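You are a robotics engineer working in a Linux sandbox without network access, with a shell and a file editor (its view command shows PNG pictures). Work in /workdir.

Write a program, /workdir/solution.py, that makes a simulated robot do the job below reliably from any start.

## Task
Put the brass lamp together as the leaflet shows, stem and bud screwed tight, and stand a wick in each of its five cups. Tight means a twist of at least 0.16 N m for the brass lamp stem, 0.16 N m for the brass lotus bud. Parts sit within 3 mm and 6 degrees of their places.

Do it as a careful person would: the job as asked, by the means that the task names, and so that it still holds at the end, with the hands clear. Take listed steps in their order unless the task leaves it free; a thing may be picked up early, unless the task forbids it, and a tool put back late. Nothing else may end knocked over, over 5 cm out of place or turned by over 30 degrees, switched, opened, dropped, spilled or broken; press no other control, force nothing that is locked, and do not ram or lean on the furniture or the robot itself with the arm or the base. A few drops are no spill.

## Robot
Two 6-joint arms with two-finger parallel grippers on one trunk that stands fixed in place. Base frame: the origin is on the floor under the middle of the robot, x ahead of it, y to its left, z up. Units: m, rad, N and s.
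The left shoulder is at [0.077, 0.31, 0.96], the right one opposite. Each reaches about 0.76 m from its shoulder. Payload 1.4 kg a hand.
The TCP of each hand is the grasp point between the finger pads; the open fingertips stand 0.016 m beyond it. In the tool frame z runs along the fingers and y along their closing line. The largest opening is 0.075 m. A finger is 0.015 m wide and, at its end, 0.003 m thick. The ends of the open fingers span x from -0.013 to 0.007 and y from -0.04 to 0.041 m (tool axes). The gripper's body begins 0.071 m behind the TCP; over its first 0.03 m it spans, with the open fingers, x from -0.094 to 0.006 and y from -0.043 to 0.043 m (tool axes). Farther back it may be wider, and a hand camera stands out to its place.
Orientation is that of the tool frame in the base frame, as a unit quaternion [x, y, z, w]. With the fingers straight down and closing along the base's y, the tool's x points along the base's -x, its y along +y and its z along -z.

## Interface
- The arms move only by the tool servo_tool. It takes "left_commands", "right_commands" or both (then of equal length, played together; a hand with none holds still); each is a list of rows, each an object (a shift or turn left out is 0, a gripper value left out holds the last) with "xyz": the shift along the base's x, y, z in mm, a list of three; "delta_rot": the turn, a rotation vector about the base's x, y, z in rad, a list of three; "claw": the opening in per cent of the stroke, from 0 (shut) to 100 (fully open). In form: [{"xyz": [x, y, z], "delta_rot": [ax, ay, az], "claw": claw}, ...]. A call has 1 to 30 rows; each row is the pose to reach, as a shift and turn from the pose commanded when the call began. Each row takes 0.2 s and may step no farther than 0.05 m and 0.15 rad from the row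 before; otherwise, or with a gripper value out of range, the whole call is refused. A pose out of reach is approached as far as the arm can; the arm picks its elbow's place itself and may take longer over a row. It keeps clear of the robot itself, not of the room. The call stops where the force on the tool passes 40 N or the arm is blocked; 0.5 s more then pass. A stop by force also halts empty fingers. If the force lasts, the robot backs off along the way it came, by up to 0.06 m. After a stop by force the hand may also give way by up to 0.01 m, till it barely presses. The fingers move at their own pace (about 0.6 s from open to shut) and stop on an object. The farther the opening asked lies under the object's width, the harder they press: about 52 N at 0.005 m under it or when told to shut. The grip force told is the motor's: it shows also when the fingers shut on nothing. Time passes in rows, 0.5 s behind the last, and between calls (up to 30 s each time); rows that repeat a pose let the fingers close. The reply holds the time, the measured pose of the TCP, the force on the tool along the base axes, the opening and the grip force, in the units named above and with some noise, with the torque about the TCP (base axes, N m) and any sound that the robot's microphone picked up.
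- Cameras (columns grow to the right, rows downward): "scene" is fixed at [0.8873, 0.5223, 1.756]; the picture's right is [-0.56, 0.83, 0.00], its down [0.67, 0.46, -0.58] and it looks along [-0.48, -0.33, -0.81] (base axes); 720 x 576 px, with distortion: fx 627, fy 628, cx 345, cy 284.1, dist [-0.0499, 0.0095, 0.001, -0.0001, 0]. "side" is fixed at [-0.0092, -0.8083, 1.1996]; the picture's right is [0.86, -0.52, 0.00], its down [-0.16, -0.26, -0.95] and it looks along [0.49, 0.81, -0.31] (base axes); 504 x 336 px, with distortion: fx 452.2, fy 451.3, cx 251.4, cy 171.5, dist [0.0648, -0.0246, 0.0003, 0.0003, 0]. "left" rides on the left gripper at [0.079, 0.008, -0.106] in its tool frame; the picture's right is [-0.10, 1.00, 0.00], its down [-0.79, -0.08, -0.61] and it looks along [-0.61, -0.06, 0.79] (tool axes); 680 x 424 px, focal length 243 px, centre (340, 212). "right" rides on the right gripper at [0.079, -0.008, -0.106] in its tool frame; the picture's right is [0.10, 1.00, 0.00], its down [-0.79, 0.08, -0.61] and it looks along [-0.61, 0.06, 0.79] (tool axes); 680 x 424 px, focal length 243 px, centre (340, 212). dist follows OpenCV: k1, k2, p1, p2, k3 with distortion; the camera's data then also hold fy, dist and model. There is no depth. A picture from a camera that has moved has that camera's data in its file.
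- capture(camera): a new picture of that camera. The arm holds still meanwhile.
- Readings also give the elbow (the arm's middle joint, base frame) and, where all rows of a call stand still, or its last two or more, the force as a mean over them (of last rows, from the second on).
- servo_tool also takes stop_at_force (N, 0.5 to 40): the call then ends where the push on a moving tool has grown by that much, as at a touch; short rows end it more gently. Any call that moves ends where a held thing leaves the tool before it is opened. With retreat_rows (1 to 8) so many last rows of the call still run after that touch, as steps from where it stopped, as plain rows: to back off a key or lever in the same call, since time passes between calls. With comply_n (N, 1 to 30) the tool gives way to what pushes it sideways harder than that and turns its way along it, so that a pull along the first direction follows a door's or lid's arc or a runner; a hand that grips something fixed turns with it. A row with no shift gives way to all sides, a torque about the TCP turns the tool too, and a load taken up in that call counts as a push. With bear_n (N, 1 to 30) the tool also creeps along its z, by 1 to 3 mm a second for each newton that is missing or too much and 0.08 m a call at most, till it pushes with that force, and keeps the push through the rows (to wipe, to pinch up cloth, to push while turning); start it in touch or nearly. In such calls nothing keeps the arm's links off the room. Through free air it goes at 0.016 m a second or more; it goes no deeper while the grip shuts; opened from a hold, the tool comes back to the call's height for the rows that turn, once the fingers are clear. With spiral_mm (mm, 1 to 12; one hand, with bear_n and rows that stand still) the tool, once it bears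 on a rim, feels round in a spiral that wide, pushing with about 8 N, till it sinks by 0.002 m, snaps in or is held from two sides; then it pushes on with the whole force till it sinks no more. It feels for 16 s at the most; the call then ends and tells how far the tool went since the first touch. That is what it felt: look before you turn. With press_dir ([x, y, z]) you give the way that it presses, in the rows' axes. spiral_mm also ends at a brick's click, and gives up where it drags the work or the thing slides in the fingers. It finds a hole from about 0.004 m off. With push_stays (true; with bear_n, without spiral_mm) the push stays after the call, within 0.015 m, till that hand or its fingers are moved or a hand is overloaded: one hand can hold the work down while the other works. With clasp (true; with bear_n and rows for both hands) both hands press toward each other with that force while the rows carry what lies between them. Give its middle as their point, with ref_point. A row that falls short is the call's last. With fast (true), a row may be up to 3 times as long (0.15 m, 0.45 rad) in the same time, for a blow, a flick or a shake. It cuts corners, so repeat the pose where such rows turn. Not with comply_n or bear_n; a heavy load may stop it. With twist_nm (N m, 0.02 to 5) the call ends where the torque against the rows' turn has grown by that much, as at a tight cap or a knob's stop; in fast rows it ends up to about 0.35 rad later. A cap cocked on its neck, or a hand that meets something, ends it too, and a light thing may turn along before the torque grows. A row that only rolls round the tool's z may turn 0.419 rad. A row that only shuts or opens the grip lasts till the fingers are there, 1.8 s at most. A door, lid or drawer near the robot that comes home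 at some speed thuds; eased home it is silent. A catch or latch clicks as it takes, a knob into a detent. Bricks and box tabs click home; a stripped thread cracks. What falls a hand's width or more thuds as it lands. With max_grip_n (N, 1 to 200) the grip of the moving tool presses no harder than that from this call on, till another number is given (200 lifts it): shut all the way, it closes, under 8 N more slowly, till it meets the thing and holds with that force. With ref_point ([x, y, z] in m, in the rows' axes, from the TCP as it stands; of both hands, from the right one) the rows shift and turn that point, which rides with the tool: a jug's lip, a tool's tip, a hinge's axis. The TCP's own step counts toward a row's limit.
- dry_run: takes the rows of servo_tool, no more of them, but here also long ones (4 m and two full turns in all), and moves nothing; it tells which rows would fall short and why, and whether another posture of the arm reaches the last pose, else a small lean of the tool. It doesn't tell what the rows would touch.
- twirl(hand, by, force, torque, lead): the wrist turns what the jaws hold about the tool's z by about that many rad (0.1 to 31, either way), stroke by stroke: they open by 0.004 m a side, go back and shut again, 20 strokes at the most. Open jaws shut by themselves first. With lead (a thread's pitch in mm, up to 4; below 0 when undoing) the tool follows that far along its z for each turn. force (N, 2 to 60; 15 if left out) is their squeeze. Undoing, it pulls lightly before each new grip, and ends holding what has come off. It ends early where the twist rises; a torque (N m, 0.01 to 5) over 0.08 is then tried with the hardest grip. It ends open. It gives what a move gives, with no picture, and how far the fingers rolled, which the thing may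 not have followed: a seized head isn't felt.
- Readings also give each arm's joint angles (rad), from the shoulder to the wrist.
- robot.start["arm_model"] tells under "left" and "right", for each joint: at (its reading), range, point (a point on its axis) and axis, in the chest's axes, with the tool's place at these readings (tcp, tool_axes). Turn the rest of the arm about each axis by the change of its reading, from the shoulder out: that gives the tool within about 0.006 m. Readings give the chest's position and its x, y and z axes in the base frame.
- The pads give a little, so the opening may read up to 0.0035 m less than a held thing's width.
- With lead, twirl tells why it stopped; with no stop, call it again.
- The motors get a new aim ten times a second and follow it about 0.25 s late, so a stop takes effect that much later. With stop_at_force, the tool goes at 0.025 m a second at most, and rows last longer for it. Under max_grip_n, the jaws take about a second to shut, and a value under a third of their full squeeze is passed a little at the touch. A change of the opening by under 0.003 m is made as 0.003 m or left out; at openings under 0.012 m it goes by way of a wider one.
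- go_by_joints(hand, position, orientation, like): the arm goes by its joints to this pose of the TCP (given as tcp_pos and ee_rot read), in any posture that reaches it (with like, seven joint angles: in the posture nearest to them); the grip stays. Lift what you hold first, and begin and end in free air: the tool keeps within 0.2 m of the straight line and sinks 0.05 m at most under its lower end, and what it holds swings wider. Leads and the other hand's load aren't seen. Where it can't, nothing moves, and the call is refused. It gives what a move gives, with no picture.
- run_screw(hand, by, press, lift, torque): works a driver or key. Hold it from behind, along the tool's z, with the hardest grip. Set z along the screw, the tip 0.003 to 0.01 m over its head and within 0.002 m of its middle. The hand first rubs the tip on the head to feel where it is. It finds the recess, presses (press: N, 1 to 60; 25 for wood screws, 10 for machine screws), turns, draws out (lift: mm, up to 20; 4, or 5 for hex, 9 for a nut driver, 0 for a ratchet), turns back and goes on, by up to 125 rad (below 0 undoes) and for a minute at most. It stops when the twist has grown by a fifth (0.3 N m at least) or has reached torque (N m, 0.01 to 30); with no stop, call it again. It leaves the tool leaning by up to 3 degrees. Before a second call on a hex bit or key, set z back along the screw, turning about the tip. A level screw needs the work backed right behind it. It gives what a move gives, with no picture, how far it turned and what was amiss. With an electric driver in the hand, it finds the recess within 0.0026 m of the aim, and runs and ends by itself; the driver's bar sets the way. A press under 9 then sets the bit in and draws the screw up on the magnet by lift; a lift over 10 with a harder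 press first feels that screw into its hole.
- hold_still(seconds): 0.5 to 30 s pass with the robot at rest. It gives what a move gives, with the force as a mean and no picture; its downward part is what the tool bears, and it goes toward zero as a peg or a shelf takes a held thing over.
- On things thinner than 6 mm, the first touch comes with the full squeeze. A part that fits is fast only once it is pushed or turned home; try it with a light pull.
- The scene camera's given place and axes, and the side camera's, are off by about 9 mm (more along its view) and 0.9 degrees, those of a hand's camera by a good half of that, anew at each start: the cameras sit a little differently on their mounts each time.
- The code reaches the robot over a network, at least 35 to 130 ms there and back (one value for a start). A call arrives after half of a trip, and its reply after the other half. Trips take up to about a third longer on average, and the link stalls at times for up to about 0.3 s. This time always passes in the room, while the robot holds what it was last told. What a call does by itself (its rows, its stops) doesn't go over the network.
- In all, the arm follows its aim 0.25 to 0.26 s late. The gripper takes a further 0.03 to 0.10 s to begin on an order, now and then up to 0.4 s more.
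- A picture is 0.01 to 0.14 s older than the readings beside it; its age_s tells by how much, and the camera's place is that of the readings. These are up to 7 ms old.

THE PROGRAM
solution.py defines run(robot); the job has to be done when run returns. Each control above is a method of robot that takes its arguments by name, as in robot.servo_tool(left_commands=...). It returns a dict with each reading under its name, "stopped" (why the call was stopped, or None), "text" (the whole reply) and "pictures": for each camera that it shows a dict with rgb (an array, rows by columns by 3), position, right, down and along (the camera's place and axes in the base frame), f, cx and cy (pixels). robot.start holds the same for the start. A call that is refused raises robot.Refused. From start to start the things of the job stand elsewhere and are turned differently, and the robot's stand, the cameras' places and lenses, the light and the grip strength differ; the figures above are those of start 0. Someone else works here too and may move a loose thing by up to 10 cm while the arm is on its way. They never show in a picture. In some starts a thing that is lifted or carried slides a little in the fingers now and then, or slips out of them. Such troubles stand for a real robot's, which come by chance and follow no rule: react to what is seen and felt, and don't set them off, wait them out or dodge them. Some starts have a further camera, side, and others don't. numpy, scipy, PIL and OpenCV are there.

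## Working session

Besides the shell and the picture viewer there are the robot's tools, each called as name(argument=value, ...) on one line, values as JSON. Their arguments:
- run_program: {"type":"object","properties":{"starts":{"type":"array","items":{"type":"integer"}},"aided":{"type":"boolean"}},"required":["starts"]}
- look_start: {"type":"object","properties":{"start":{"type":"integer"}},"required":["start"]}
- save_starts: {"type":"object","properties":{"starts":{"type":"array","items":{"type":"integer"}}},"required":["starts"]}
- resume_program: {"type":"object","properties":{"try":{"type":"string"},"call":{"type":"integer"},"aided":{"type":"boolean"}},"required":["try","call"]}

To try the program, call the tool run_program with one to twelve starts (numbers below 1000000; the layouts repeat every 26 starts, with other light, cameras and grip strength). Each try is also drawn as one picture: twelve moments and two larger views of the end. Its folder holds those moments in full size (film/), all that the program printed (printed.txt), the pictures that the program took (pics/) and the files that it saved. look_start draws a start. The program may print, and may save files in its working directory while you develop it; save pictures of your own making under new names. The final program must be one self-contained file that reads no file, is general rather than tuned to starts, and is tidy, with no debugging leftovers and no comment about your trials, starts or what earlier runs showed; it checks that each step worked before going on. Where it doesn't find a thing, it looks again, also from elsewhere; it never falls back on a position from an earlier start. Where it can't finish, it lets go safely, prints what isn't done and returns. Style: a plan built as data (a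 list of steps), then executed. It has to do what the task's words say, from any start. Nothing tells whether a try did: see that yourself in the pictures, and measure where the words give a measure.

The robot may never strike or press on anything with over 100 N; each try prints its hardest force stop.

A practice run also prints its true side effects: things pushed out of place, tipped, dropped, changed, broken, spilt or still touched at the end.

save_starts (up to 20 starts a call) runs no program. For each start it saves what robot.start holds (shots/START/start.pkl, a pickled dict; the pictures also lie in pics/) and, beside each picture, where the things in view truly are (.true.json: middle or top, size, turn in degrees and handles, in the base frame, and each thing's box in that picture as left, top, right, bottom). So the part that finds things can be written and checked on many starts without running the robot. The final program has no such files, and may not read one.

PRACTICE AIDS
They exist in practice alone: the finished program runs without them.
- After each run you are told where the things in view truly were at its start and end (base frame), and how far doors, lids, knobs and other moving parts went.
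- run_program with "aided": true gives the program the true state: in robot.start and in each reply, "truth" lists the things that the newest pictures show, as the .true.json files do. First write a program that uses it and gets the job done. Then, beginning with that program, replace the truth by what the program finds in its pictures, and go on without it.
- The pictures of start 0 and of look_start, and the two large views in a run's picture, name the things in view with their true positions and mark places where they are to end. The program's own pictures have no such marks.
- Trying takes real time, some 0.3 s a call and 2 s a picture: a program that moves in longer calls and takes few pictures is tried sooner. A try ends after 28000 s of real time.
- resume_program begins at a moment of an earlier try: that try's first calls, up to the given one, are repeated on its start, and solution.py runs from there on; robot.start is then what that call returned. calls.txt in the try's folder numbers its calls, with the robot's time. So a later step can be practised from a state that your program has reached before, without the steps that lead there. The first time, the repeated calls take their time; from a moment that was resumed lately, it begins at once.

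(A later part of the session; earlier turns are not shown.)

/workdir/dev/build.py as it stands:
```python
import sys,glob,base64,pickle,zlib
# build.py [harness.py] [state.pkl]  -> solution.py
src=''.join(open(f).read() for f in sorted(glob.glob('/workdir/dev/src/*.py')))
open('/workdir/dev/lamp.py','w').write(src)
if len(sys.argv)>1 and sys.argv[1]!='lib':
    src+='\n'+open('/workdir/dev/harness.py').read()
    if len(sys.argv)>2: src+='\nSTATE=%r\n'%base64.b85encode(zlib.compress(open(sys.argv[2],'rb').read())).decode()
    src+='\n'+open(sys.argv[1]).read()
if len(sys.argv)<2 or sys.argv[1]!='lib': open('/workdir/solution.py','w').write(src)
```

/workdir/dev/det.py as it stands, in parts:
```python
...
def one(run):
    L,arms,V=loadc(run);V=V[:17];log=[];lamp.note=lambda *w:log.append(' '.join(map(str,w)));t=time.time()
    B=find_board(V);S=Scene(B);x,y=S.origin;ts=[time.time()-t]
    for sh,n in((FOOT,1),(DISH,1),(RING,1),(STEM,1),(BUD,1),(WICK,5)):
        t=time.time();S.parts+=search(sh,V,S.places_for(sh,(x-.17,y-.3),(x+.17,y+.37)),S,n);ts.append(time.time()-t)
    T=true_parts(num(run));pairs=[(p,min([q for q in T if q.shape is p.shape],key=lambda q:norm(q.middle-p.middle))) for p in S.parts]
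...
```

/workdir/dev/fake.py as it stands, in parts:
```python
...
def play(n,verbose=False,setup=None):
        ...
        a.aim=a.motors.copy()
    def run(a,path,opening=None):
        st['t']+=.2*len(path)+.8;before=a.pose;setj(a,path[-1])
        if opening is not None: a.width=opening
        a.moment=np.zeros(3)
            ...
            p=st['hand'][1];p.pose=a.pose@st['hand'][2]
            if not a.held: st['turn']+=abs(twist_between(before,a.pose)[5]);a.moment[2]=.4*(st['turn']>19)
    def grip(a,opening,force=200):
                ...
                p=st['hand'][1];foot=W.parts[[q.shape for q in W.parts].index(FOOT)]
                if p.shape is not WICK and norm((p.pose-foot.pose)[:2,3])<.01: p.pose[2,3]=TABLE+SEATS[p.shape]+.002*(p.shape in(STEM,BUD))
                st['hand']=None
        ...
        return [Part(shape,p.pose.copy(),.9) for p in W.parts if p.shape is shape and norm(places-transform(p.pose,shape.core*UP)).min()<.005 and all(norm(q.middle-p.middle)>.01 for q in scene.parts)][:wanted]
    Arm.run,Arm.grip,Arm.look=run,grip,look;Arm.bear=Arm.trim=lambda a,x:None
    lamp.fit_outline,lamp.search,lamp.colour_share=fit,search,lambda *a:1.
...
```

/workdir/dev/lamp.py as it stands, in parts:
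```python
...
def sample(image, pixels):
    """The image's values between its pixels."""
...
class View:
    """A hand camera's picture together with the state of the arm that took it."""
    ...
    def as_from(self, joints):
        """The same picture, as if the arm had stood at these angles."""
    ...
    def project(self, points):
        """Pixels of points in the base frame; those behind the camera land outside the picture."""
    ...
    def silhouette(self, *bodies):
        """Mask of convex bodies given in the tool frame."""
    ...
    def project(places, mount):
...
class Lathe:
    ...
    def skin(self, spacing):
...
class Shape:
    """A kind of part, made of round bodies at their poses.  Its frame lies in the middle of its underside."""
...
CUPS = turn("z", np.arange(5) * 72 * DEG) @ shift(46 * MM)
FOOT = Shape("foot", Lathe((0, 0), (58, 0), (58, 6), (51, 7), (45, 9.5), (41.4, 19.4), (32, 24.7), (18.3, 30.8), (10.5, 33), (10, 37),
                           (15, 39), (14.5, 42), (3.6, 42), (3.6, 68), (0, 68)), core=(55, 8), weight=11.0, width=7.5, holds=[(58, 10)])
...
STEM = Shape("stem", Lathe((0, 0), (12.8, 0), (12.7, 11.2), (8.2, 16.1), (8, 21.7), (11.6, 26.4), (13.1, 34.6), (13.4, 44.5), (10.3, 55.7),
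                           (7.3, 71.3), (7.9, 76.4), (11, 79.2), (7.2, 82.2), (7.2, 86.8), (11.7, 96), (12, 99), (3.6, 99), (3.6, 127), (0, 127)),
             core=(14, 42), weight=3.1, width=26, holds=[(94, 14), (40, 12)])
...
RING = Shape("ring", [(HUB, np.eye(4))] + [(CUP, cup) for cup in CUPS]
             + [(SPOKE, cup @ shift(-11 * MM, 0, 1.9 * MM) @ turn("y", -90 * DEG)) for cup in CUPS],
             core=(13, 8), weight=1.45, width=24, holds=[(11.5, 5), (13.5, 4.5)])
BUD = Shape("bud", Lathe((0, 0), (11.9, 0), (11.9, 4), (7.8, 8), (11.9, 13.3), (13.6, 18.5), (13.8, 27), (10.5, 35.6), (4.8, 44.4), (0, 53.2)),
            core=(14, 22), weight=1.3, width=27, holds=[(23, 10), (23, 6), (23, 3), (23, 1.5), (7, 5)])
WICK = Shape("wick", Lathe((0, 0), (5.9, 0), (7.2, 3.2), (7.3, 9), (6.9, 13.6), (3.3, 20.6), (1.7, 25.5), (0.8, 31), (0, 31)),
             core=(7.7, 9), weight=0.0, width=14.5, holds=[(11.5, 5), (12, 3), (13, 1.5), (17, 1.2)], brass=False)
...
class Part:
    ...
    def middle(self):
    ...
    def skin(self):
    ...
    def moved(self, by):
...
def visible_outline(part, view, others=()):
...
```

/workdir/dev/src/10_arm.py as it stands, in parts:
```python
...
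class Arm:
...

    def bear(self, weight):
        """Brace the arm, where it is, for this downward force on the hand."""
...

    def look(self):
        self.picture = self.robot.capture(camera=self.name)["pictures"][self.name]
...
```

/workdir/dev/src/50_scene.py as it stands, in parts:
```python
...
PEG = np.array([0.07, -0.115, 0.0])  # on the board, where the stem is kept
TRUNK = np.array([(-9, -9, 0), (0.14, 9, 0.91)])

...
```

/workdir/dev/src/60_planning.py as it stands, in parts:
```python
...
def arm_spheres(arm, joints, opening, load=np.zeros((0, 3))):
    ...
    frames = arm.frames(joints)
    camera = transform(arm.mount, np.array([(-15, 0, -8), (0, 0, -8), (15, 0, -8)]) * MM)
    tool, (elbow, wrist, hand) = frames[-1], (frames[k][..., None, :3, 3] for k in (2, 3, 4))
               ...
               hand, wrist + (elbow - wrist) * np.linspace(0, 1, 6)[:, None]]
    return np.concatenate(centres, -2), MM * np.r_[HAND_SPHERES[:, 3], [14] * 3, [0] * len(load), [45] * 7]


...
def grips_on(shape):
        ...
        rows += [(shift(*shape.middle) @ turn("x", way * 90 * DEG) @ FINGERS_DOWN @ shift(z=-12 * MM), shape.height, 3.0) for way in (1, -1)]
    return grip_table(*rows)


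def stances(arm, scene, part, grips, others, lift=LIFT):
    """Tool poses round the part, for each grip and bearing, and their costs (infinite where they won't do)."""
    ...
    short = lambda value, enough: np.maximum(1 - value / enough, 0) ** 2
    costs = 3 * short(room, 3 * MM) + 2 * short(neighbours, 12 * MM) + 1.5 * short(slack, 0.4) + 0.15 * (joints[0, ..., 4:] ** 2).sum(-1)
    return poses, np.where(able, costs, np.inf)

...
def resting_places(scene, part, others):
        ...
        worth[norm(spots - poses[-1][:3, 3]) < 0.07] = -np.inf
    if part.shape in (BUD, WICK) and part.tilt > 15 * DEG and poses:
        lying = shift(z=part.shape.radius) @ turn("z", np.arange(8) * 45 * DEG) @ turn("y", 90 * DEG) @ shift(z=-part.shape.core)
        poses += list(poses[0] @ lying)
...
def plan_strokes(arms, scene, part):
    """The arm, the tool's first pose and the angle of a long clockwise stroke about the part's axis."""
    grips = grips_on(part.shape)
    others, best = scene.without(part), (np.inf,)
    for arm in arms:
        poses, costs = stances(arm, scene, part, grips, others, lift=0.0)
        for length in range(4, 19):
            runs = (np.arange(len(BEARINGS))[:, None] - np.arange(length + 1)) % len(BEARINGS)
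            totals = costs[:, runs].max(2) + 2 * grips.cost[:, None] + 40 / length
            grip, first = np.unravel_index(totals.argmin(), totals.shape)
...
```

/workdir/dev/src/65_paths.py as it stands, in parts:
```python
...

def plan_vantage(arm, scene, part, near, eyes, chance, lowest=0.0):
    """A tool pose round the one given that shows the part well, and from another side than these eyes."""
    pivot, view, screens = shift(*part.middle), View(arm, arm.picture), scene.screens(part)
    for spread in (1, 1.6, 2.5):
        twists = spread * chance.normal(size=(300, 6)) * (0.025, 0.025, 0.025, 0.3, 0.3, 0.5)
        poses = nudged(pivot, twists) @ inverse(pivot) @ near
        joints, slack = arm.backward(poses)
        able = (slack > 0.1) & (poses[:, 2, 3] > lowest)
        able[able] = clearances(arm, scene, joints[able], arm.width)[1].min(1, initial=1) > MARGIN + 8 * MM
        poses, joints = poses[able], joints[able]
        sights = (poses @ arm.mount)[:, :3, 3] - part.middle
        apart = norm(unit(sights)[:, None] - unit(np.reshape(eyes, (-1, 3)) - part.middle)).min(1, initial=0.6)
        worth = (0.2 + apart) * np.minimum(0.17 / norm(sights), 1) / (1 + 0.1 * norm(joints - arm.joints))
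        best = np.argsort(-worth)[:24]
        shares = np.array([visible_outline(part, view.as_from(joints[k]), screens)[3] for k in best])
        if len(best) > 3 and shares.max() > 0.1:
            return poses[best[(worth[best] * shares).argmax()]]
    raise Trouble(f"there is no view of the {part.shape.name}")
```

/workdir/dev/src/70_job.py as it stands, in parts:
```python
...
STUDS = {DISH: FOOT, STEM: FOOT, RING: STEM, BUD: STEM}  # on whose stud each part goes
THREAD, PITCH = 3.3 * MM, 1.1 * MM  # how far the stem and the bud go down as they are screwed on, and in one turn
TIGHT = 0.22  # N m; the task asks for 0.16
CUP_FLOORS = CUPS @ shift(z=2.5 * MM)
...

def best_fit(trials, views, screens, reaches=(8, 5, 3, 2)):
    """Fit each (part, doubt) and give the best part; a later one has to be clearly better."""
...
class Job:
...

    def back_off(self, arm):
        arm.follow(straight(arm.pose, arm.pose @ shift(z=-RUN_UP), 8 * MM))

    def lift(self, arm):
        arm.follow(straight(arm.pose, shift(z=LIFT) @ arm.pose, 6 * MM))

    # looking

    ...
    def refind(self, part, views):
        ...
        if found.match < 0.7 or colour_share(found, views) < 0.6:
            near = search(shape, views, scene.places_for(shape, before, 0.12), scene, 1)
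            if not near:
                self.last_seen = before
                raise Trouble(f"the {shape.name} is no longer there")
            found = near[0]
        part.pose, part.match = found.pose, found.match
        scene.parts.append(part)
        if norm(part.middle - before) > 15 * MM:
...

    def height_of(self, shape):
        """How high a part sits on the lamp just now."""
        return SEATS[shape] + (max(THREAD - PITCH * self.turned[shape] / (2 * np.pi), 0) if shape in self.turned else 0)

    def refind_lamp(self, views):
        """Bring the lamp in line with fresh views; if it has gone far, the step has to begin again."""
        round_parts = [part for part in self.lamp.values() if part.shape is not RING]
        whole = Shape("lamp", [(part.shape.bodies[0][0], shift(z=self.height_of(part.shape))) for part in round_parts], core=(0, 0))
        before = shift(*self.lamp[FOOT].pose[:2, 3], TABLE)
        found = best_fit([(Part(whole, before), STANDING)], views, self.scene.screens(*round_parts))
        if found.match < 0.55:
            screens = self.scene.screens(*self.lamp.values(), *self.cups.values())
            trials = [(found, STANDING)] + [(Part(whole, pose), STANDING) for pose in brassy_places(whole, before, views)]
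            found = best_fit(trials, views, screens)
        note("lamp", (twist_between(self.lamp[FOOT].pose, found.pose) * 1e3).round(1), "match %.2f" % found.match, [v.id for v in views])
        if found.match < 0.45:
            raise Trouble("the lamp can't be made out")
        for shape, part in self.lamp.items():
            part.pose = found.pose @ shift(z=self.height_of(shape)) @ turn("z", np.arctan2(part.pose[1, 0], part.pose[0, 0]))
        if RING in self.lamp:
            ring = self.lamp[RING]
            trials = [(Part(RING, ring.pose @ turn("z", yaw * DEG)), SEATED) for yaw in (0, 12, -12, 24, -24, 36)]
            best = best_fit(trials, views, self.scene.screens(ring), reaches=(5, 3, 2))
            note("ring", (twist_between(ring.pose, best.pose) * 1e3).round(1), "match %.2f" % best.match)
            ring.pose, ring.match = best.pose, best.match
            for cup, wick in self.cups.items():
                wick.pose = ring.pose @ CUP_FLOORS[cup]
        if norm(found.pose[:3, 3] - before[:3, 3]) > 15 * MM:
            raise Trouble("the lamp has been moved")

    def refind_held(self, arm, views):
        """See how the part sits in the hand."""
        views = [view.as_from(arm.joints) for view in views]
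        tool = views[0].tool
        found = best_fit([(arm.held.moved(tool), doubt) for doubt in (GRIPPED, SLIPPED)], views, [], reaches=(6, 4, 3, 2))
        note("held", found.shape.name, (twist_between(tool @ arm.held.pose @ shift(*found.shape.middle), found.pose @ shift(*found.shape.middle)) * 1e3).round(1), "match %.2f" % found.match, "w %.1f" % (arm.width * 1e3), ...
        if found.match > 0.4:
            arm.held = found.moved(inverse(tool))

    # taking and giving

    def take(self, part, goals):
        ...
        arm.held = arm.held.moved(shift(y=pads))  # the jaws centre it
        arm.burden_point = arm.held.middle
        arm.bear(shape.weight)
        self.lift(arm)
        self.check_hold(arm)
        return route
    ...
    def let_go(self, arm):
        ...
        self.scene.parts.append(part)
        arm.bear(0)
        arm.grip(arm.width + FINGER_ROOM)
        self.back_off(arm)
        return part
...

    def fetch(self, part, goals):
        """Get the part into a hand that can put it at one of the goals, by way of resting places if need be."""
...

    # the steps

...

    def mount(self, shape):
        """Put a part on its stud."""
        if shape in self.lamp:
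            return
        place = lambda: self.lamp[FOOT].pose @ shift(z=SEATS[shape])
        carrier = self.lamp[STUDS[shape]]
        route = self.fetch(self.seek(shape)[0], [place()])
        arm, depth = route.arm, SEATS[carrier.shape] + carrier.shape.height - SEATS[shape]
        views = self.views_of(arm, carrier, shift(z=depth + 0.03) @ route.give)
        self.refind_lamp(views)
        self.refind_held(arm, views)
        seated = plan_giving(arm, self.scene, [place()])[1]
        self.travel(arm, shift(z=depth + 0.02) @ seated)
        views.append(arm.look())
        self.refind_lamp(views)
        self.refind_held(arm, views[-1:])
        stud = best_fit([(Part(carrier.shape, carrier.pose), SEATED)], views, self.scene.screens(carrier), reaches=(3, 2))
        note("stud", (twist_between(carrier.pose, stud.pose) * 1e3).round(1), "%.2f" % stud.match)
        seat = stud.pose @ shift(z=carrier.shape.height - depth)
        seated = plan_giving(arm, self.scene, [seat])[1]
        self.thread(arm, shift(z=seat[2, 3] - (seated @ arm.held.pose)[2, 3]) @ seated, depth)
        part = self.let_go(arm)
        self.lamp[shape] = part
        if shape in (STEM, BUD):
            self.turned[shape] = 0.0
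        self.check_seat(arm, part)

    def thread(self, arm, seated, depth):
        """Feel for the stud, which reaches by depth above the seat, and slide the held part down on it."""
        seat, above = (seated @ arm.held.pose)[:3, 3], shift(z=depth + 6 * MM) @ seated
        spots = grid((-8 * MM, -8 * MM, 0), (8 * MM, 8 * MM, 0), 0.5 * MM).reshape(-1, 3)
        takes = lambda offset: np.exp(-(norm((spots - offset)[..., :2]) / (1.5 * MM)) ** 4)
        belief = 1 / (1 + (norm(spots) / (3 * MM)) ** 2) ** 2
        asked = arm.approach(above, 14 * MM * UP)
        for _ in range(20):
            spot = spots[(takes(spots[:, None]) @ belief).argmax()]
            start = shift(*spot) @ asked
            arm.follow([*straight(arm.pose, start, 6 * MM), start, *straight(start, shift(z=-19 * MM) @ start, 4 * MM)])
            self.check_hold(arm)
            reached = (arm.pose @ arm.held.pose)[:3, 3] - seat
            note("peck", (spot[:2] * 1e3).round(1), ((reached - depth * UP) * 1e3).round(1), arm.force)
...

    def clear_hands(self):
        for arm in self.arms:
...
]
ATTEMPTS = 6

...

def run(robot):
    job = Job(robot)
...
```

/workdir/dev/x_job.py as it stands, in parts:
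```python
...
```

```bash
cd /workdir && python - <<'EOF'
p='dev/src/00_head.py';s=open(p).read()
open(p,'w').write(s)
p='dev/src/50_scene.py';s=open(p).read()
s=s.replace("TRUNK = np.array([(-9, -9, 0), (0.14, 9, 0.91)])","TRUNK = np.array([(-9, -9, 0), (0.157, 9, 0.925)])")
open(p,'w').write(s)

p='dev/src/60_planning.py';s=open(p).read()
s=s.replace("np.array([(-15, 0, -8), (0, 0, -8), (15, 0, -8)]) * MM)","grid((-10, -10, -10), (10, 10, -10), 20).reshape(-1, 3) * MM)").replace("[14] * 3,","[16] * 4,")
s=s.replace('''    return grip_table(*rows)


def stances''','''    palm = np.array([(-94, -43, -135), (7, 43, -62)]) * MM
    return grip_table(*(row for row in rows if box_distance(transform(inverse(row[0]), shape.skin), *palm).min() > 5 * MM))


def stances''')
s=s.replace("costs = 3 * short(room, 3 * MM) + 2 * short(neighbours, 12 * MM) + 1.5 * short(slack, 0.4) + 0.15 * (joints[0, ..., 4:] ** 2).sum(-1)",
"costs = (3 * short(room, 3 * MM) + 2 * short(neighbours, 12 * MM) + 1.5 * short(slack, 0.4) + 4 * short(slack, 0.15)\n             + 0.15 * (joints[0, ..., 4:] ** 2).sum(-1))")
s=s.replace('''    grips = grips_on(part.shape)
    others, best = scene.without(part), (np.inf,)
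    for arm in arms:''','''    grips = grips_on(part.shape)
    grips = grips[grips.pose[:, 2, 2] < -0.7]  # a leaning hand drags the lamp about
    others, best = scene.without(part), (np.inf,)
    for arm in arms:''')
s=s.replace("totals = costs[:, runs].max(2) + 2 * grips.cost[:, None] + 40 / length","totals = costs[:, runs].max(2) + (2 * grips.cost + 12 * grips.pose[:, 2, 2])[:, None] + 40 / length")
s=s.replace('''    if part.shape in (BUD, WICK) and part.tilt > 15 * DEG and poses:
''','''    if part.shape in (BUD, WICK) and poses:
''')
open(p,'w').write(s)

p='dev/src/65_paths.py';s=open(p).read()
a=s.index('def plan_vantage')
s=s[:a]+'''def plan_vantage(arm, scene, part, near, eyes, chance, lowest=0.0):
    """A tool pose round the one given that shows the part well, and from another side than these eyes."""
    pivot, view, screens = shift(*part.middle), View(arm, arm.picture), scene.screens(part)
    window = view.clear * (1 - view.silhouette(arm.held.skin)) if arm.held else view.clear
    marks = part.skin[::len(part.skin) // 40 + 1]
    for spread in (1, 1.6, 2.5):
        swings, nudges = spread * chance.normal(size=(2, 1500, 6)) * [[(0, 0, 0, 0.3, 0.3, 0.5)], [(0.025,) * 3 + (0.2,) * 3]]
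        poses = nudged(pivot, swings) @ inverse(pivot) @ nudged(near, nudges)
        joints, slack = arm.backward(poses)
        shown = sample(window, np.round(view.project(transform(view.tool @ inverse(poses), marks)))).mean(1)
        sights = (poses @ arm.mount)[:, :3, 3] - part.middle
        apart = norm(unit(sights)[:, None] - unit(np.reshape(eyes, (-1, 3)) - part.middle)).min(1, initial=0.6)
        worth = (0.2 + apart) * np.minimum(max(0.15, 2 * part.reach) / norm(sights), 1) / (1 + 0.1 * norm(joints - arm.joints))
        best = np.argsort(-worth * shown * (slack > 0.1) * (poses[:, 2, 3] > lowest))[:250]
        best = best[(slack[best] > 0.1) & (poses[best, 2, 3] > lowest)]
        best = best[clearances(arm, scene, joints[best], arm.width)[1].min(1, initial=1) > MARGIN + 8 * MM][:24]
        shares = np.array([visible_outline(part, view.as_from(joints[k]), screens)[4] for k in best])
        if len(best) > 3 and shares.max() > 0.1:
            return poses[best[(worth[best] * shares).argmax()]]
    raise Trouble(f"there is no view of the {part.shape.name}")
'''
open(p,'w').write(s)

p='dev/src/70_job.py';s=open(p).read()
def rep(a,b,new):
    global s
    i=s.index(a);j=s.index(b,i);s=s[:i]+new+s[j:]
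s=s.replace('''THREAD, PITCH = 3.3 * MM, 1.1 * MM  # how far the stem and the bud go down as they are screwed on, and in one turn
''','''THREADS, LEAD = {STEM: 6 * np.pi, BUD: 12 * np.pi}, 0.2 * MM  # about how far they turn till tight, and sink for each rad
''')
rep('    def back_off','    # looking','''    def back_off(self, arm):
        arm.withdraw(arm.pose @ shift(z=-RUN_UP))

    def lift(self, arm):
        arm.withdraw(shift(z=LIFT) @ arm.pose)

''')
s=s.replace('''            near = search(shape, views, scene.places_for(shape, before, 0.12), scene, 1)
            if not near:
                self.last_seen = before
                raise Trouble(f"the {shape.name} is no longer there")
            found = near[0]
''','''            near = search(shape, views, scene.places_for(shape, before, 0.12), scene, 1)
            near += [found] * bool(found.match > 0.5 and colour_share(found, views) > 0.7)
            if not near:
                self.last_seen = before
                raise Trouble(f"the {shape.name} is no longer there")
            found = max(near, key=lambda near: near.match)
''')
s=s.replace("def best_fit(trials, views, screens, reaches=(8, 5, 3, 2)):","def best_fit(trials, views, screens, reaches=(8, 5, 3, 3, 2, 2)):")
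rep('    def height_of','    def refind_held','''    def height_of(self, shape):
        """How high a part sits on the lamp just now."""
        return SEATS[shape] + (LEAD * max(THREADS[shape] - self.turned[shape], 0) if shape in THREADS else 0)

    def column(self):
        """The lamp's round parts as one part."""
        bodies = [(shape.bodies[0][0], shift(z=self.height_of(shape))) for shape in self.lamp if shape is not RING]
        return Part(Shape("lamp", bodies, core=(0, 0)), shift(*self.lamp[FOOT].pose[:2, 3], TABLE))

    def refind_lamp(self, views):
        """Bring the lamp in line with fresh views and tell whether they show it; if it has gone far, the step has to begin again."""
        column, before = self.column(), self.lamp[FOOT].middle
        screens = self.scene.screens(*(part for part in self.lamp.values() if part.shape is not RING))
        found = best_fit([(self.column(), STANDING)], views, screens, (8, 5, 3, 2))
        if found.match < 0.55:
            trials = [(found, STANDING)] + [(Part(column.shape, pose), STANDING) for pose in brassy_places(column.shape, column.pose, views)]
            found = best_fit(trials, views, self.scene.screens(*self.lamp.values(), *self.cups.values()), (8, 5, 3, 2))
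        note("lamp", (twist_between(self.lamp[FOOT].pose, found.pose) * 1e3).round(1), "match %.2f" % found.match, [v.id for v in views])
        if found.match < 0.5:
            return False
        for shape, part in self.lamp.items():
            yaw = np.arctan2(part.pose[1, 0], part.pose[0, 0]) if shape is RING else 0.0
            part.pose = shift(*transform(found.pose, self.height_of(shape) * UP)) @ turn("z", yaw)
        if RING in self.lamp:
            ring = self.lamp[RING]
            trials = [(Part(RING, ring.pose @ turn("z", yaw * DEG)), SEATED) for yaw in (0, 12, -12, 24, -24, 36)]
            best = best_fit(trials, views, self.scene.screens(ring), reaches=(5, 3, 2))
            note("ring", (twist_between(ring.pose, best.pose) * 1e3).round(1), "match %.2f" % best.match)
            ring.pose, ring.match = best.pose, best.match
            for cup, wick in self.cups.items():
                wick.pose = ring.pose @ CUP_FLOORS[cup]
        if norm(self.lamp[FOOT].middle - before) > 15 * MM:
            raise Trouble("the lamp has been moved")
        return True

    def sight_lamp(self, arm, part, near, views=()):
        """Look at a part of the lamp from two sides round the pose near, and from more till the lamp is made out."""
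        views = list(views)
        for count in range(2, 6):
            views += self.views_of(arm, part, near, [view.eye for view in views], count - len(views))
            if self.refind_lamp(views):
                return views
            part = self.lamp[FOOT]
        raise Trouble("the lamp can't be made out")

''')
rep('        arm.burden_point = arm.held.middle','        self.check_hold(arm)','''        arm.burden_point = arm.held.middle
        arm.bear(shape.weight)
        self.lift(arm)
''')
rep('    def fetch','    # the steps','''    def fetch(self, shape, goals):
        """Get a part into a hand that can put it at one of the goals, by way of resting places if need be; gives that arm."""
        for arm in self.arms:
            if arm.held:
                return arm
        part = min(self.seek(shape), key=lambda part: (part.tries, part.tilt < 30 * DEG, part.middle[1]))
        part.tries += 1
        for _ in range(3):
            route = self.take(part, goals)
            if any(route.goal is goal for goal in goals):
                return route.arm
            part = self.set_down(route.arm, [route.goal])[1]
        raise Trouble(f"no grip on the {shape.name} will do")

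    def recover(self, keep_hold):
        """Draw the hands back, and empty them unless they are to keep hold."""
        for arm in self.arms:
            cramped = self.scene and clearances(arm, self.scene, arm.joints[None], arm.width)[1].min() < MARGIN
            if arm.held and arm.width > 0.3 * arm.held.shape.width:
                if cramped:
                    self.lift(arm)
                if not keep_hold:
                    self.set_down(arm, resting_places(self.scene, arm.held.moved(arm.pose), self.scene.parts))
                continue
            if arm.held:
                self.last_seen, arm.held = arm.pose[:3, 3], None
            arm.bear(0)
            arm.grip(np.clip(arm.width + FINGER_ROOM, 0.03, MAX_OPENING))
            if cramped:
                self.back_off(arm)

''')
rep('    def mount','    def clear_hands','''    def mount(self, shape):
        """Put a part on its stud."""
        if shape in self.lamp:
            return
        carrier = self.lamp[STUDS[shape]]
        depth = SEATS[carrier.shape] + carrier.shape.height - SEATS[shape]
        seat_on = lambda carrier: carrier.pose @ shift(z=carrier.shape.height - depth)
        arm = self.fetch(shape, [seat_on(carrier)])
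        above = lambda height: shift(z=depth + height) @ plan_giving(arm, self.scene, [seat_on(carrier)])[1]
        views = self.sight_lamp(arm, carrier, above(0.03))
        self.refind_held(arm, views)
        self.travel(arm, above(0.02))
        views.append(arm.look())
        self.refind_lamp(views)
        self.refind_held(arm, views[-1:])
        stud = best_fit([(Part(carrier.shape, carrier.pose), SEATED)], views, self.scene.screens(carrier), reaches=(3, 2))
        note("stud", (twist_between(carrier.pose, stud.pose) * 1e3).round(1), "%.2f" % stud.match)
        seat = shift(*seat_on(stud if stud.match > 0.6 else carrier)[:3, 3])
        seated = plan_giving(arm, self.scene, [seat])[1]
        self.thread(arm, shift(z=seat[2, 3] - (seated @ arm.held.pose)[2, 3]) @ seated, depth)
        self.lamp[shape] = self.let_go(arm)
        self.turned[shape] = 0.0
        self.check_seat(arm, self.lamp[shape])

    def thread(self, arm, seated, depth):
        """Feel for the stud, which reaches by depth above the seat, and slide the held part down on it."""
        shape, top = arm.held.shape, (seated @ arm.held.pose)[:3, 3] + depth * UP
        asked = arm.approach(shift(z=depth + 6 * MM) @ seated, 14 * MM * UP)

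        def peck(spot):
            start = shift(*spot) @ asked
            arm.follow([*straight(arm.pose, shift(z=start[2, 3] - arm.pose[2, 3]) @ arm.pose, 6 * MM), start, start,
                        *straight(start, shift(z=-19 * MM) @ start, 4 * MM)])
            self.check_hold(arm)
            reached = (arm.pose @ arm.held.pose)[:3, 3] - top
            note("peck", (spot[:2] * 1e3).round(1), (reached * 1e3).round(1), arm.force)
            return reached

        # a screwed part drops only a little, so a touch beside its hole first tells the stud's true height
        level = max(peck(6 * MM * unit(seated[:3, 1] * (1, 1, 0)))[2], -5 * MM) if shape in THREADS else -5 * MM
        spots = grid((-8 * MM, -8 * MM, 0), (8 * MM, 8 * MM, 0), 0.5 * MM).reshape(-1, 3)
        takes = lambda offset: np.exp(-(norm((spots - offset)[..., :2]) / (1.5 * MM)) ** 4)
        belief = 1 / (1 + (norm(spots) / (3 * MM)) ** 2) ** 2
        for _ in range(24):
            spot = spots[(takes(spots[:, None]) @ belief).argmax()]
            reached = peck(spot)
            if reached[2] < level - 2.3 * MM and norm(reached[:2]) < 10 * MM:
                break
            level = max(level, (level + reached[2]) / 2)
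            belief *= (1 - 0.7 * takes(spot)) * (1 - 0.7 * takes(reached))
        else:
            raise Trouble(f"the {shape.name} doesn't go on its stud")
        if shape not in THREADS:
            arm.follow(straight(arm.pose, shift(z=-depth - reached[2] - 4 * MM) @ arm.pose, 4 * MM))
        note("seated", (((arm.pose @ arm.held.pose)[:3, 3] - top + depth * UP) * 1e3).round(1), arm.force)

    def verify(self, arm, part, doubts, sits_right):
        """Look at a part just put on the lamp, twice if need be; gives it as it was seen if it doesn't sit right."""
        views = [arm.look()]
        for count in (1, 2):
            views += self.views_of(arm, part, arm.pose, [view.eye for view in views], count)
            views = self.sight_lamp(arm, part, arm.pose, views)
            found = best_fit([(Part(part.shape, part.pose), doubt) for doubt in doubts], views, self.scene.screens(part))
            note("seat", part.shape.name, ((found.middle - part.middle) * 1e3).round(1), "tilt %.1f match %.2f" % (found.tilt / DEG, found.match))
            if found.match > 0.5 and found.tilt < 6 * DEG and sits_right(found.middle - part.middle):
                return None
        return found

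    def check_seat(self, arm, part):
        """See that a part is at its place on the lamp; if not, it counts as loose again."""
        astray = self.verify(arm, part, (SEATED, SLIPPED), lambda miss: norm(miss) < 5 * MM)
        if astray:
            part.pose = astray.pose
            del self.lamp[part.shape]
            raise Trouble(f"the {part.shape.name} doesn't sit right")

    def tighten(self, shape):
        """Turn a part clockwise, stroke by stroke, till the wrist feels it tight."""
        self.mount(shape)
        part = self.lamp[shape]
        arm, first, sweep = plan_strokes(self.arms, self.scene, part)
        note("strokes", arm.name, "%.0f" % (sweep / DEG), (inverse(part.pose) @ first)[:3, 2:].T)
        count = int(np.ceil(sweep / (30 * DEG)))
        stroke = turn("z", np.linspace(0, -sweep, 4 * count + 1)) @ inverse(part.pose) @ first
        views = self.sight_lamp(arm, self.column(), part.pose @ stroke[2 * count] @ shift(z=-RUN_UP))
        self.travel(arm, part.pose @ stroke[0] @ shift(z=-RUN_UP), shape.width + FINGER_ROOM)
        self.refind_lamp(views + [arm.look()])
        arm.approach(part.pose @ stroke[0], -RUN_UP * stroke[0, :3, 2])

        def resistance(start, end):
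            arm.follow(part.pose @ stroke[4 * start + 1:4 * end + 1])
            return arm.moment[2]

        idle, tight, limit = [resistance(leg, leg + 1) for leg in range(count)], 0, max(self.turned[shape], THREADS[shape]) + 15
        note("idle", np.array(idle))
        while tight < 2:
            if self.turned[shape] > limit:
                raise Trouble(f"the {shape.name} doesn't get tight")
            views = [arm.look()]
            arm.follow(part.pose @ stroke[arm_at - 1::-1] if False else part.pose @ stroke[-2::-1])
            self.refind_lamp(views + [arm.look()])
            arm.grip(0)
            if arm.width < 0.5 * shape.width:
                raise Trouble(f"the {shape.name} isn't between the fingers")
            arm.burden, arm.burden_point = np.r_[1.5 * UP, 0, 0, 0], np.zeros(3)
            marks = range(count + 1) if tight or self.turned[shape] + sweep > THREADS[shape] - 1 else (0, count)
            for start, end in zip(marks, marks[1:]):
                torque = resistance(start, end) - idle[end - 1]
                self.turned[shape] += sweep * (end - start) / count
                tight = tight + 1 if torque > TIGHT and self.turned[shape] > 0.6 * THREADS[shape] else 0
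                note("turn", "%.1f %.2f" % (self.turned[shape], torque), (twist_between(part.pose @ stroke[4 * end], arm.pose) * 1e3).round(0), arm.force, "%.1f" % (arm.width * 1e3))
                if tight == 2:
                    break
            arm.bear(0, shape.width + FINGER_ROOM)
        self.turned[shape] = max(self.turned[shape], THREADS[shape])
        self.back_off(arm)

    def fill_cups(self, count):
        """Stand wicks in the cups till so many are filled."""
        while len(self.cups) < count:
            ring, free = self.lamp[RING], [cup for cup in range(len(CUPS)) if cup not in self.cups]
            goals = lambda: list(ring.pose @ CUP_FLOORS[free] @ shift(z=1.0 * MM))
            arm = self.fetch(WICK, goals())
            views = self.sight_lamp(arm, ring, shift(z=LIFT) @ plan_giving(arm, self.scene, goals())[1])
            self.refind_held(arm, views)
            k, wick = self.set_down(arm, goals())
            self.cups[free[k]] = wick
            self.check_wick(arm, free[k])

    def check_wick(self, arm, cup):
        """See that a wick stands upright in the middle of this cup; if not, it counts as loose again."""
        wick = self.cups[cup]
        astray = self.verify(arm, wick, (SEATED * (1, 1, 0.5, 1, 1, 1), SLIPPED), lambda miss: norm(miss[:2]) < 2.8 * MM)
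        if astray:
            wick.pose = astray.pose
            del self.cups[cup]
            raise Trouble("a wick doesn't stand right")

''')
s=s.replace("arm.follow(part.pose @ stroke[arm_at - 1::-1] if False else part.pose @ stroke[-2::-1])","arm.follow(part.pose @ stroke[-2::-1])")
rep('ATTEMPTS = 6','def run(robot)','''ATTEMPTS = 8


def carry_out(job, title, action, *arguments):
    """Do one step, afresh after each trouble; tells whether it got done."""
    for attempt in range(ATTEMPTS):
        try:
            action(job, *arguments)
            return True
        except Trouble as trouble:
            print(f"{title}: {trouble}")
            note("TROUBLE", title, trouble)
        for _ in range(3):
            with suppress(Trouble):
                job.recover(keep_hold=attempt % 2 == 0)
                break
    return False


''')
open(p,'w').write(s)
p='dev/src/10_arm.py';s=open(p).read()
rep('    def bear(','    def look(','''    def bear(self, weight, opening=None):
        """Brace the arm, where it is, for this downward force on the hand; then open the hand, if asked."""
        self.burden = np.r_[-weight * UP, 0, 0, 0]
        self.send([self.motors - self.strain(self.joints) / STIFFNESS])
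        if opening:
            self.grip(opening)

''')
open(p,'w').write(s)
p='dev/src/70_job.py';s=open(p).read()
s=s.replace('''        arm.bear(0)
        arm.grip(arm.width + FINGER_ROOM)
''','''        arm.bear(0, arm.width + FINGER_ROOM)
''').replace('''            arm.bear(0)
            arm.grip(np.clip(arm.width + FINGER_ROOM, 0.03, MAX_OPENING))
''','''            arm.bear(0, np.clip(arm.width + FINGER_ROOM, 0.03, MAX_OPENING))
''')
open(p,'w').write(s)
p='dev/fake.py';s=open(p).read()
s=s.replace("Arm.bear=Arm.trim=lambda a,x:None","Arm.trim=lambda a,x:None;Arm.bear=lambda a,x,o=None:o and grip(a,o)")
s=s.replace("a.moment[2]=.4*(st['turn']>19)","a.moment[2]=.4*(st['turn']>THREADS.get(p.shape,0))")
s=s.replace("    def run(a,path,opening=None):\n","    def run(a,path,opening=None):\n        if not len(path): return\n")
s=s.replace("p.pose[2,3]=TABLE+SEATS[p.shape]+.002*(p.shape in(STEM,BUD))","p.pose=shift(*foot.pose[:2,3],TABLE+SEATS[p.shape]+.002*(p.shape in(STEM,BUD)))@make_pose((0,0,0),p.pose[:3,:3])")
open(p,'w').write(s)
EOF
python dev/build.py lib; cd dev; export OMP_NUM_THREADS=1 OPENBLAS_NUM_THREADS=1; time python fake.py 8 3
```

```text
 8 ok sim 933 pics 140 cpu 26 relays 0
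 3 ok sim 924 pics 152 cpu 28 relays 0
real	0m28.512s
user	0m53.963s
sys	0m0.779s
```

```bash
cd /workdir/dev && export OMP_NUM_THREADS=1 OPENBLAS_NUM_THREADS=1 && python - <<'EOF'
s=open('det.py').read()
s=s.replace("B=find_board(V);S=Scene(B);x,y=S.origin;","B=find_board(V);S=Scene(B,find_mat(V,B));")
s=s.replace("S.places_for(sh,(x-.17,y-.3),(x+.17,y+.37))","S.places_for(sh,B[:3,3]+(0,.04,0),np.array([.18,.36]))")
open('det.py','w').write(s)
EOF
time python det.py
```

```text
4 t[ 2.  1.  0. 23.  4.  4.  7.] yaw 0.6 shift [-6.  1.  2.] board (0.443-0.083j) -2.4 n=10
    f0.87(-2,3,-1;0) d0.94(-0,1,0;0) r0.76(6,1,-0;0) s0.88(2,2,1;0) b0.61(1,-9,7;13) w0.91(2,0,1;178) w0.91(-1,-0,1;0) w0.86(-0,-1,1;0) w0.81(-1,-0,1;178) w0.65(-1,5,6;31)
6 t[1. 1. 0. 4. 5. 1. 4.] yaw -1.4 shift [-11.  10.   1.] board (0.499-0.109j) -3.4 n=10
    f0.90(1,0,-1;0) d0.94(2,0,-1;0) r0.92(5,-1,0;0) s0.94(2,-0,0;0) b0.92(2,-1,-1;178) w0.92(0,-0,1;0) w0.91(1,-0,1;0) w0.89(0,0,1;0) w0.85(3,0,1;17) w0.79(-10,0,3;117)
0 t[2. 1. 0. 5. 4. 4. 7.] yaw 0.1 shift [ 3. -2.  1.] board (0.551-0.094j) -0.4 n=10
    f0.91(1,1,-0;0) d0.85(1,0,0;1) r0.91(6,-0,-0;0) s0.93(1,-0,1;0) b0.93(-0,-0,-0;178) w0.93(-1,-0,2;0) w0.90(-0,-0,2;0) w0.87(-1,0,2;0) w0.84(-0,-0,0;0) w0.75(-0,-0,0;0)
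1 t[1. 1. 0. 4. 6. 3. 4.] yaw 0.7 shift [-4. -5. -0.] board (0.405-0.045j) 0.2 n=10
    f0.90(1,1,-1;0) d0.96(0,-0,-0;0) r0.89(4,-0,0;0) s0.87(0,-0,0;0) b0.92(1,0,-2;179) w0.90(-0,-0,1;0) w0.89(-0,-0,1;0) w0.86(-1,0,1;17) w0.82(-0,-1,-1;0) w0.80(-0,-0,-1;0)
12 t[1. 1. 0. 4. 4. 3. 5.] yaw 2.3 shift [ -0. -16.   1.] board (0.501-0.146j) -0.2 n=10
    f0.92(1,1,-0;0) d0.92(0,0,0;0) r0.89(-3,1,-0;0) s0.93(1,-0,1;0) b0.94(0,-1,1;177) w0.93(0,-0,2;0) w0.93(-0,-0,2;0) w0.92(-0,-0,1;0) w0.90(-1,0,1;155) w0.81(-0,-0,0;0)
14 t[1. 1. 0. 4. 5. 1. 6.] yaw -0.3 shift [-5.  5. -0.] board (0.508-0.003j) 2.7 n=10
    f0.92(1,0,-1;0) d0.89(1,0,-0;0) r0.92(5,1,-0;0) s0.93(0,0,-0;0) b0.91(0,-1,-1;179) w0.94(-1,0,1;8) w0.92(-1,-0,1;0) w0.90(-0,-0,1;0) w0.87(-1,0,0;0) w0.70(-0,-0,-1;0)
17 t[1. 1. 0. 4. 6. 3. 4.] yaw -0.9 shift [0. 8. 0.] board (0.452-0.006j) -3.4 n=10
    f0.90(0,1,-0;1) d0.95(0,0,-0;0) r0.92(4,0,0;0) s0.92(1,-0,0;0) b0.96(-0,1,-2;3) w0.94(-1,-1,1;0) w0.92(0,-0,1;8) w0.91(0,0,1;0) w0.90(0,-0,0;118) w0.86(-1,-1,1;3)
2 t[1. 1. 0. 4. 6. 3. 3.] yaw -0.0 shift [-4.  4.  0.] board (0.406-0.044j) 0.5 n=9
    f0.89(0,1,-0;0) d0.92(0,-0,-0;1) r0.84(4,-0,-1;0) b0.92(-0,0,-1;167) w0.93(-0,-0,1;0) w0.92(-0,0,1;0) w0.88(1,0,-0;0) w0.86(-0,-1,-1;0) w0.78(-0,0,2;169)
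25 t[1. 1. 0. 4. 5. 1. 6.] yaw -1.0 shift [15.  5.  1.] board (0.395-0.047j) 5.0 n=10
    f0.90(0,2,-0;0) d0.97(-1,0,0;0) r0.91(3,1,1;0) s0.89(-1,1,1;0) b0.84(-1,-1,-2;178) w0.89(-1,0,1;0) w0.88(-2,-0,1;0) w0.88(-1,-1,1;0) w0.84(-1,-0,1;173) w0.67(7,-1,5;137)
3 t[1. 1. 0. 4. 3. 3. 3.] yaw -2.5 shift [ 9. 16.  1.] board (0.449-0.197j) -1.0 n=9
    f0.86(1,1,-1;0) d0.97(-0,-0,0;1) r0.92(5,-0,0;0) s0.93(1,-1,1;0) w0.94(-1,-0,1;0) w0.90(-0,-0,1;0) w0.89(-0,0,1;0) w0.88(1,0,-0;0) w0.86(-1,-1,1;179)
5 t[1. 1. 0. 4. 6. 3. 3.] yaw -1.9 shift [ 5. 15.  1.] board (0.411+0.021j) -3.4 n=10
    f0.87(-0,2,1;1) d0.92(1,-0,-0;1) r0.92(5,0,0;0) s0.86(1,-1,-0;0) b0.92(-0,-0,-1;176) w0.94(-1,-0,2;0) w0.92(-1,-0,2;0) w0.90(0,-0,1;0) w0.88(-0,-0,1;0) w0.81(-0,-0,2;0)
7 t[1. 1. 0. 4. 6. 1. 6.] yaw -1.2 shift [ 7. 10.  0.] board (0.453-0.046j) -0.2 n=10
    f0.90(0,1,-1;1) d0.97(0,-0,-1;1) r0.93(4,-0,0;0) s0.89(1,-0,0;0) b0.89(0,-0,-2;176) w0.93(0,-0,2;5) w0.93(1,0,1;147) w0.92(-1,-0,2;0) w0.80(-1,-0,-0;0) w0.71(-1,-0,-1;0)
8 t[1. 1. 0. 4. 6. 2. 4.] yaw 0.5 shift [-6. -3.  0.] board (0.404-0.095j) 0.0 n=10
    f0.88(1,2,0;0) d0.97(-0,-0,-0;0) r0.94(5,-0,0;0) s0.87(0,-0,-0;0) b0.94(0,-0,-0;179) w0.92(-0,-0,1;0) w0.90(-1,-0,1;0) w0.88(-0,0,0;1) w0.88(-0,-0,0;0) w0.82(0,-1,0;171)
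9 t[1. 1. 0. 4. 4. 3. 3.] yaw 2.6 shift [-11. -21.   1.] board (0.503-0.195j) -0.4 n=10
    f0.92(0,1,1;0) d0.93(0,0,1;0) r0.93(5,-0,0;0) s0.96(1,-1,1;0) b0.97(-0,1,-1;168) w0.88(-0,0,1;0) w0.85(0,0,1;0) w0.84(-0,-1,0;0) w0.84(0,-0,1;74) w0.83(-1,0,1;156)
real	2m31.880s
user	4m39.973s
sys	0m3.093s
```

```bash
cd /workdir/dev && export OMP_NUM_THREADS=1 OPENBLAS_NUM_THREADS=1 && time python fake.py
```

```text
 0 ok sim 1142 pics 194 cpu 32 relays 2
 1 FAIL stand the bud on the stem sim 806 pics 129 cpu 30 relays 0
      PRINT stand the bud on the stem: the bud doesn't sit right
 2 FAIL stand the bud on the stem sim 800 pics 129 cpu 32 relays 0
      PRINT stand the bud on the stem: the bud doesn't sit right
 3 ok sim 924 pics 152 cpu 26 relays 0
 4 ok sim 1055 pics 158 cpu 34 relays 1
      PRINT stand the bud on the stem: the bud is out of reach
      PRINT stand the bud on the stem: the bud doesn't sit right
 5 FAIL stand the bud on the stem sim 779 pics 127 cpu 35 relays 0
      PRINT stand the bud on the stem: the bud doesn't sit right
 6 ok sim 1274 pics 224 cpu 43 relays 0
      PRINT stand the bud on the stem: the bud doesn't sit right
 7 ok sim 1160 pics 178 cpu 41 relays 0
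      PRINT stand the bud on the stem: the bud doesn't sit right
 8 ok sim 933 pics 140 cpu 31 relays 0
 9 FAIL stand the bud on the stem sim 846 pics 137 cpu 39 relays 1
      PRINT stand the bud on the stem: the bud doesn't sit right
10 ok sim 1015 pics 154 cpu 35 relays 0
      PRINT stand the bud on the stem: the bud doesn't sit right
11 ok sim 1095 pics 178 cpu 40 relays 1
      PRINT stand the bud on the stem: the bud doesn't sit right
12 ok sim 1406 pics 254 cpu 52 relays 2
      PRINT stand the bud on the stem: the bud doesn't sit right
13 ok sim 1061 pics 156 cpu 39 relays 0
      PRINT stand the bud on the stem: the bud doesn't sit right
14 FAIL stand wick 5 in a cup sim 1136 pics 200 cpu 42 relays 0
      PRINT stand the bud on the stem: the bud doesn't sit right
      PRINT stand wick 1 in a cup: the wick is out of reach
      PRINT stand wick 5 in a cup: the wick is out of reach
15 ok sim 1075 pics 190 cpu 34 relays 1
16 ok sim 942 pics 132 cpu 31 relays 0
17 ok sim 1180 pics 196 cpu 34 relays 1
      PRINT stand the bud on the stem: the bud doesn't sit right
18 ok sim 1346 pics 228 cpu 45 relays 0
      PRINT stand the bud on the stem: the bud doesn't sit right
19 ok sim 959 pics 144 cpu 35 relays 1
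20 ok sim 1284 pics 230 cpu 41 relays 2
      PRINT stand the bud on the stem: the bud doesn't sit right
21 ok sim 1139 pics 192 cpu 26 relays 0
      PRINT stand the bud on the stem: the bud doesn't sit right
22 ok sim 1146 pics 208 cpu 24 relays 1
23 FAIL stand the bud on the stem sim 818 pics 131 cpu 31 relays 0
      PRINT stand the bud on the stem: the bud doesn't sit right
24 FAIL stand the bud on the stem sim 782 pics 121 cpu 27 relays 0
      PRINT stand the bud on the stem: there is no free path
      PRINT stand the bud on the stem: the bud doesn't sit right
25 FAIL stand the bud on the stem sim 831 pics 131 cpu 29 relays 0
      PRINT stand the bud on the stem: the bud doesn't sit right
real	7m48.028s
user	14m56.504s
sys	0m7.960s
```

```bash
cd /workdir && python - <<'EOF'
p='dev/fake.py';s=open(p).read()
s=s.replace("TABLE+SEATS[p.shape]+.002*(p.shape in(STEM,BUD)))","TABLE+SEATS[p.shape]+LEAD*max(THREADS.get(p.shape,0)-st['turn'],0))")
open(p,'w').write(s)
EOF
python dev/build.py dev/x_job.py
```

```text
(no output)
```

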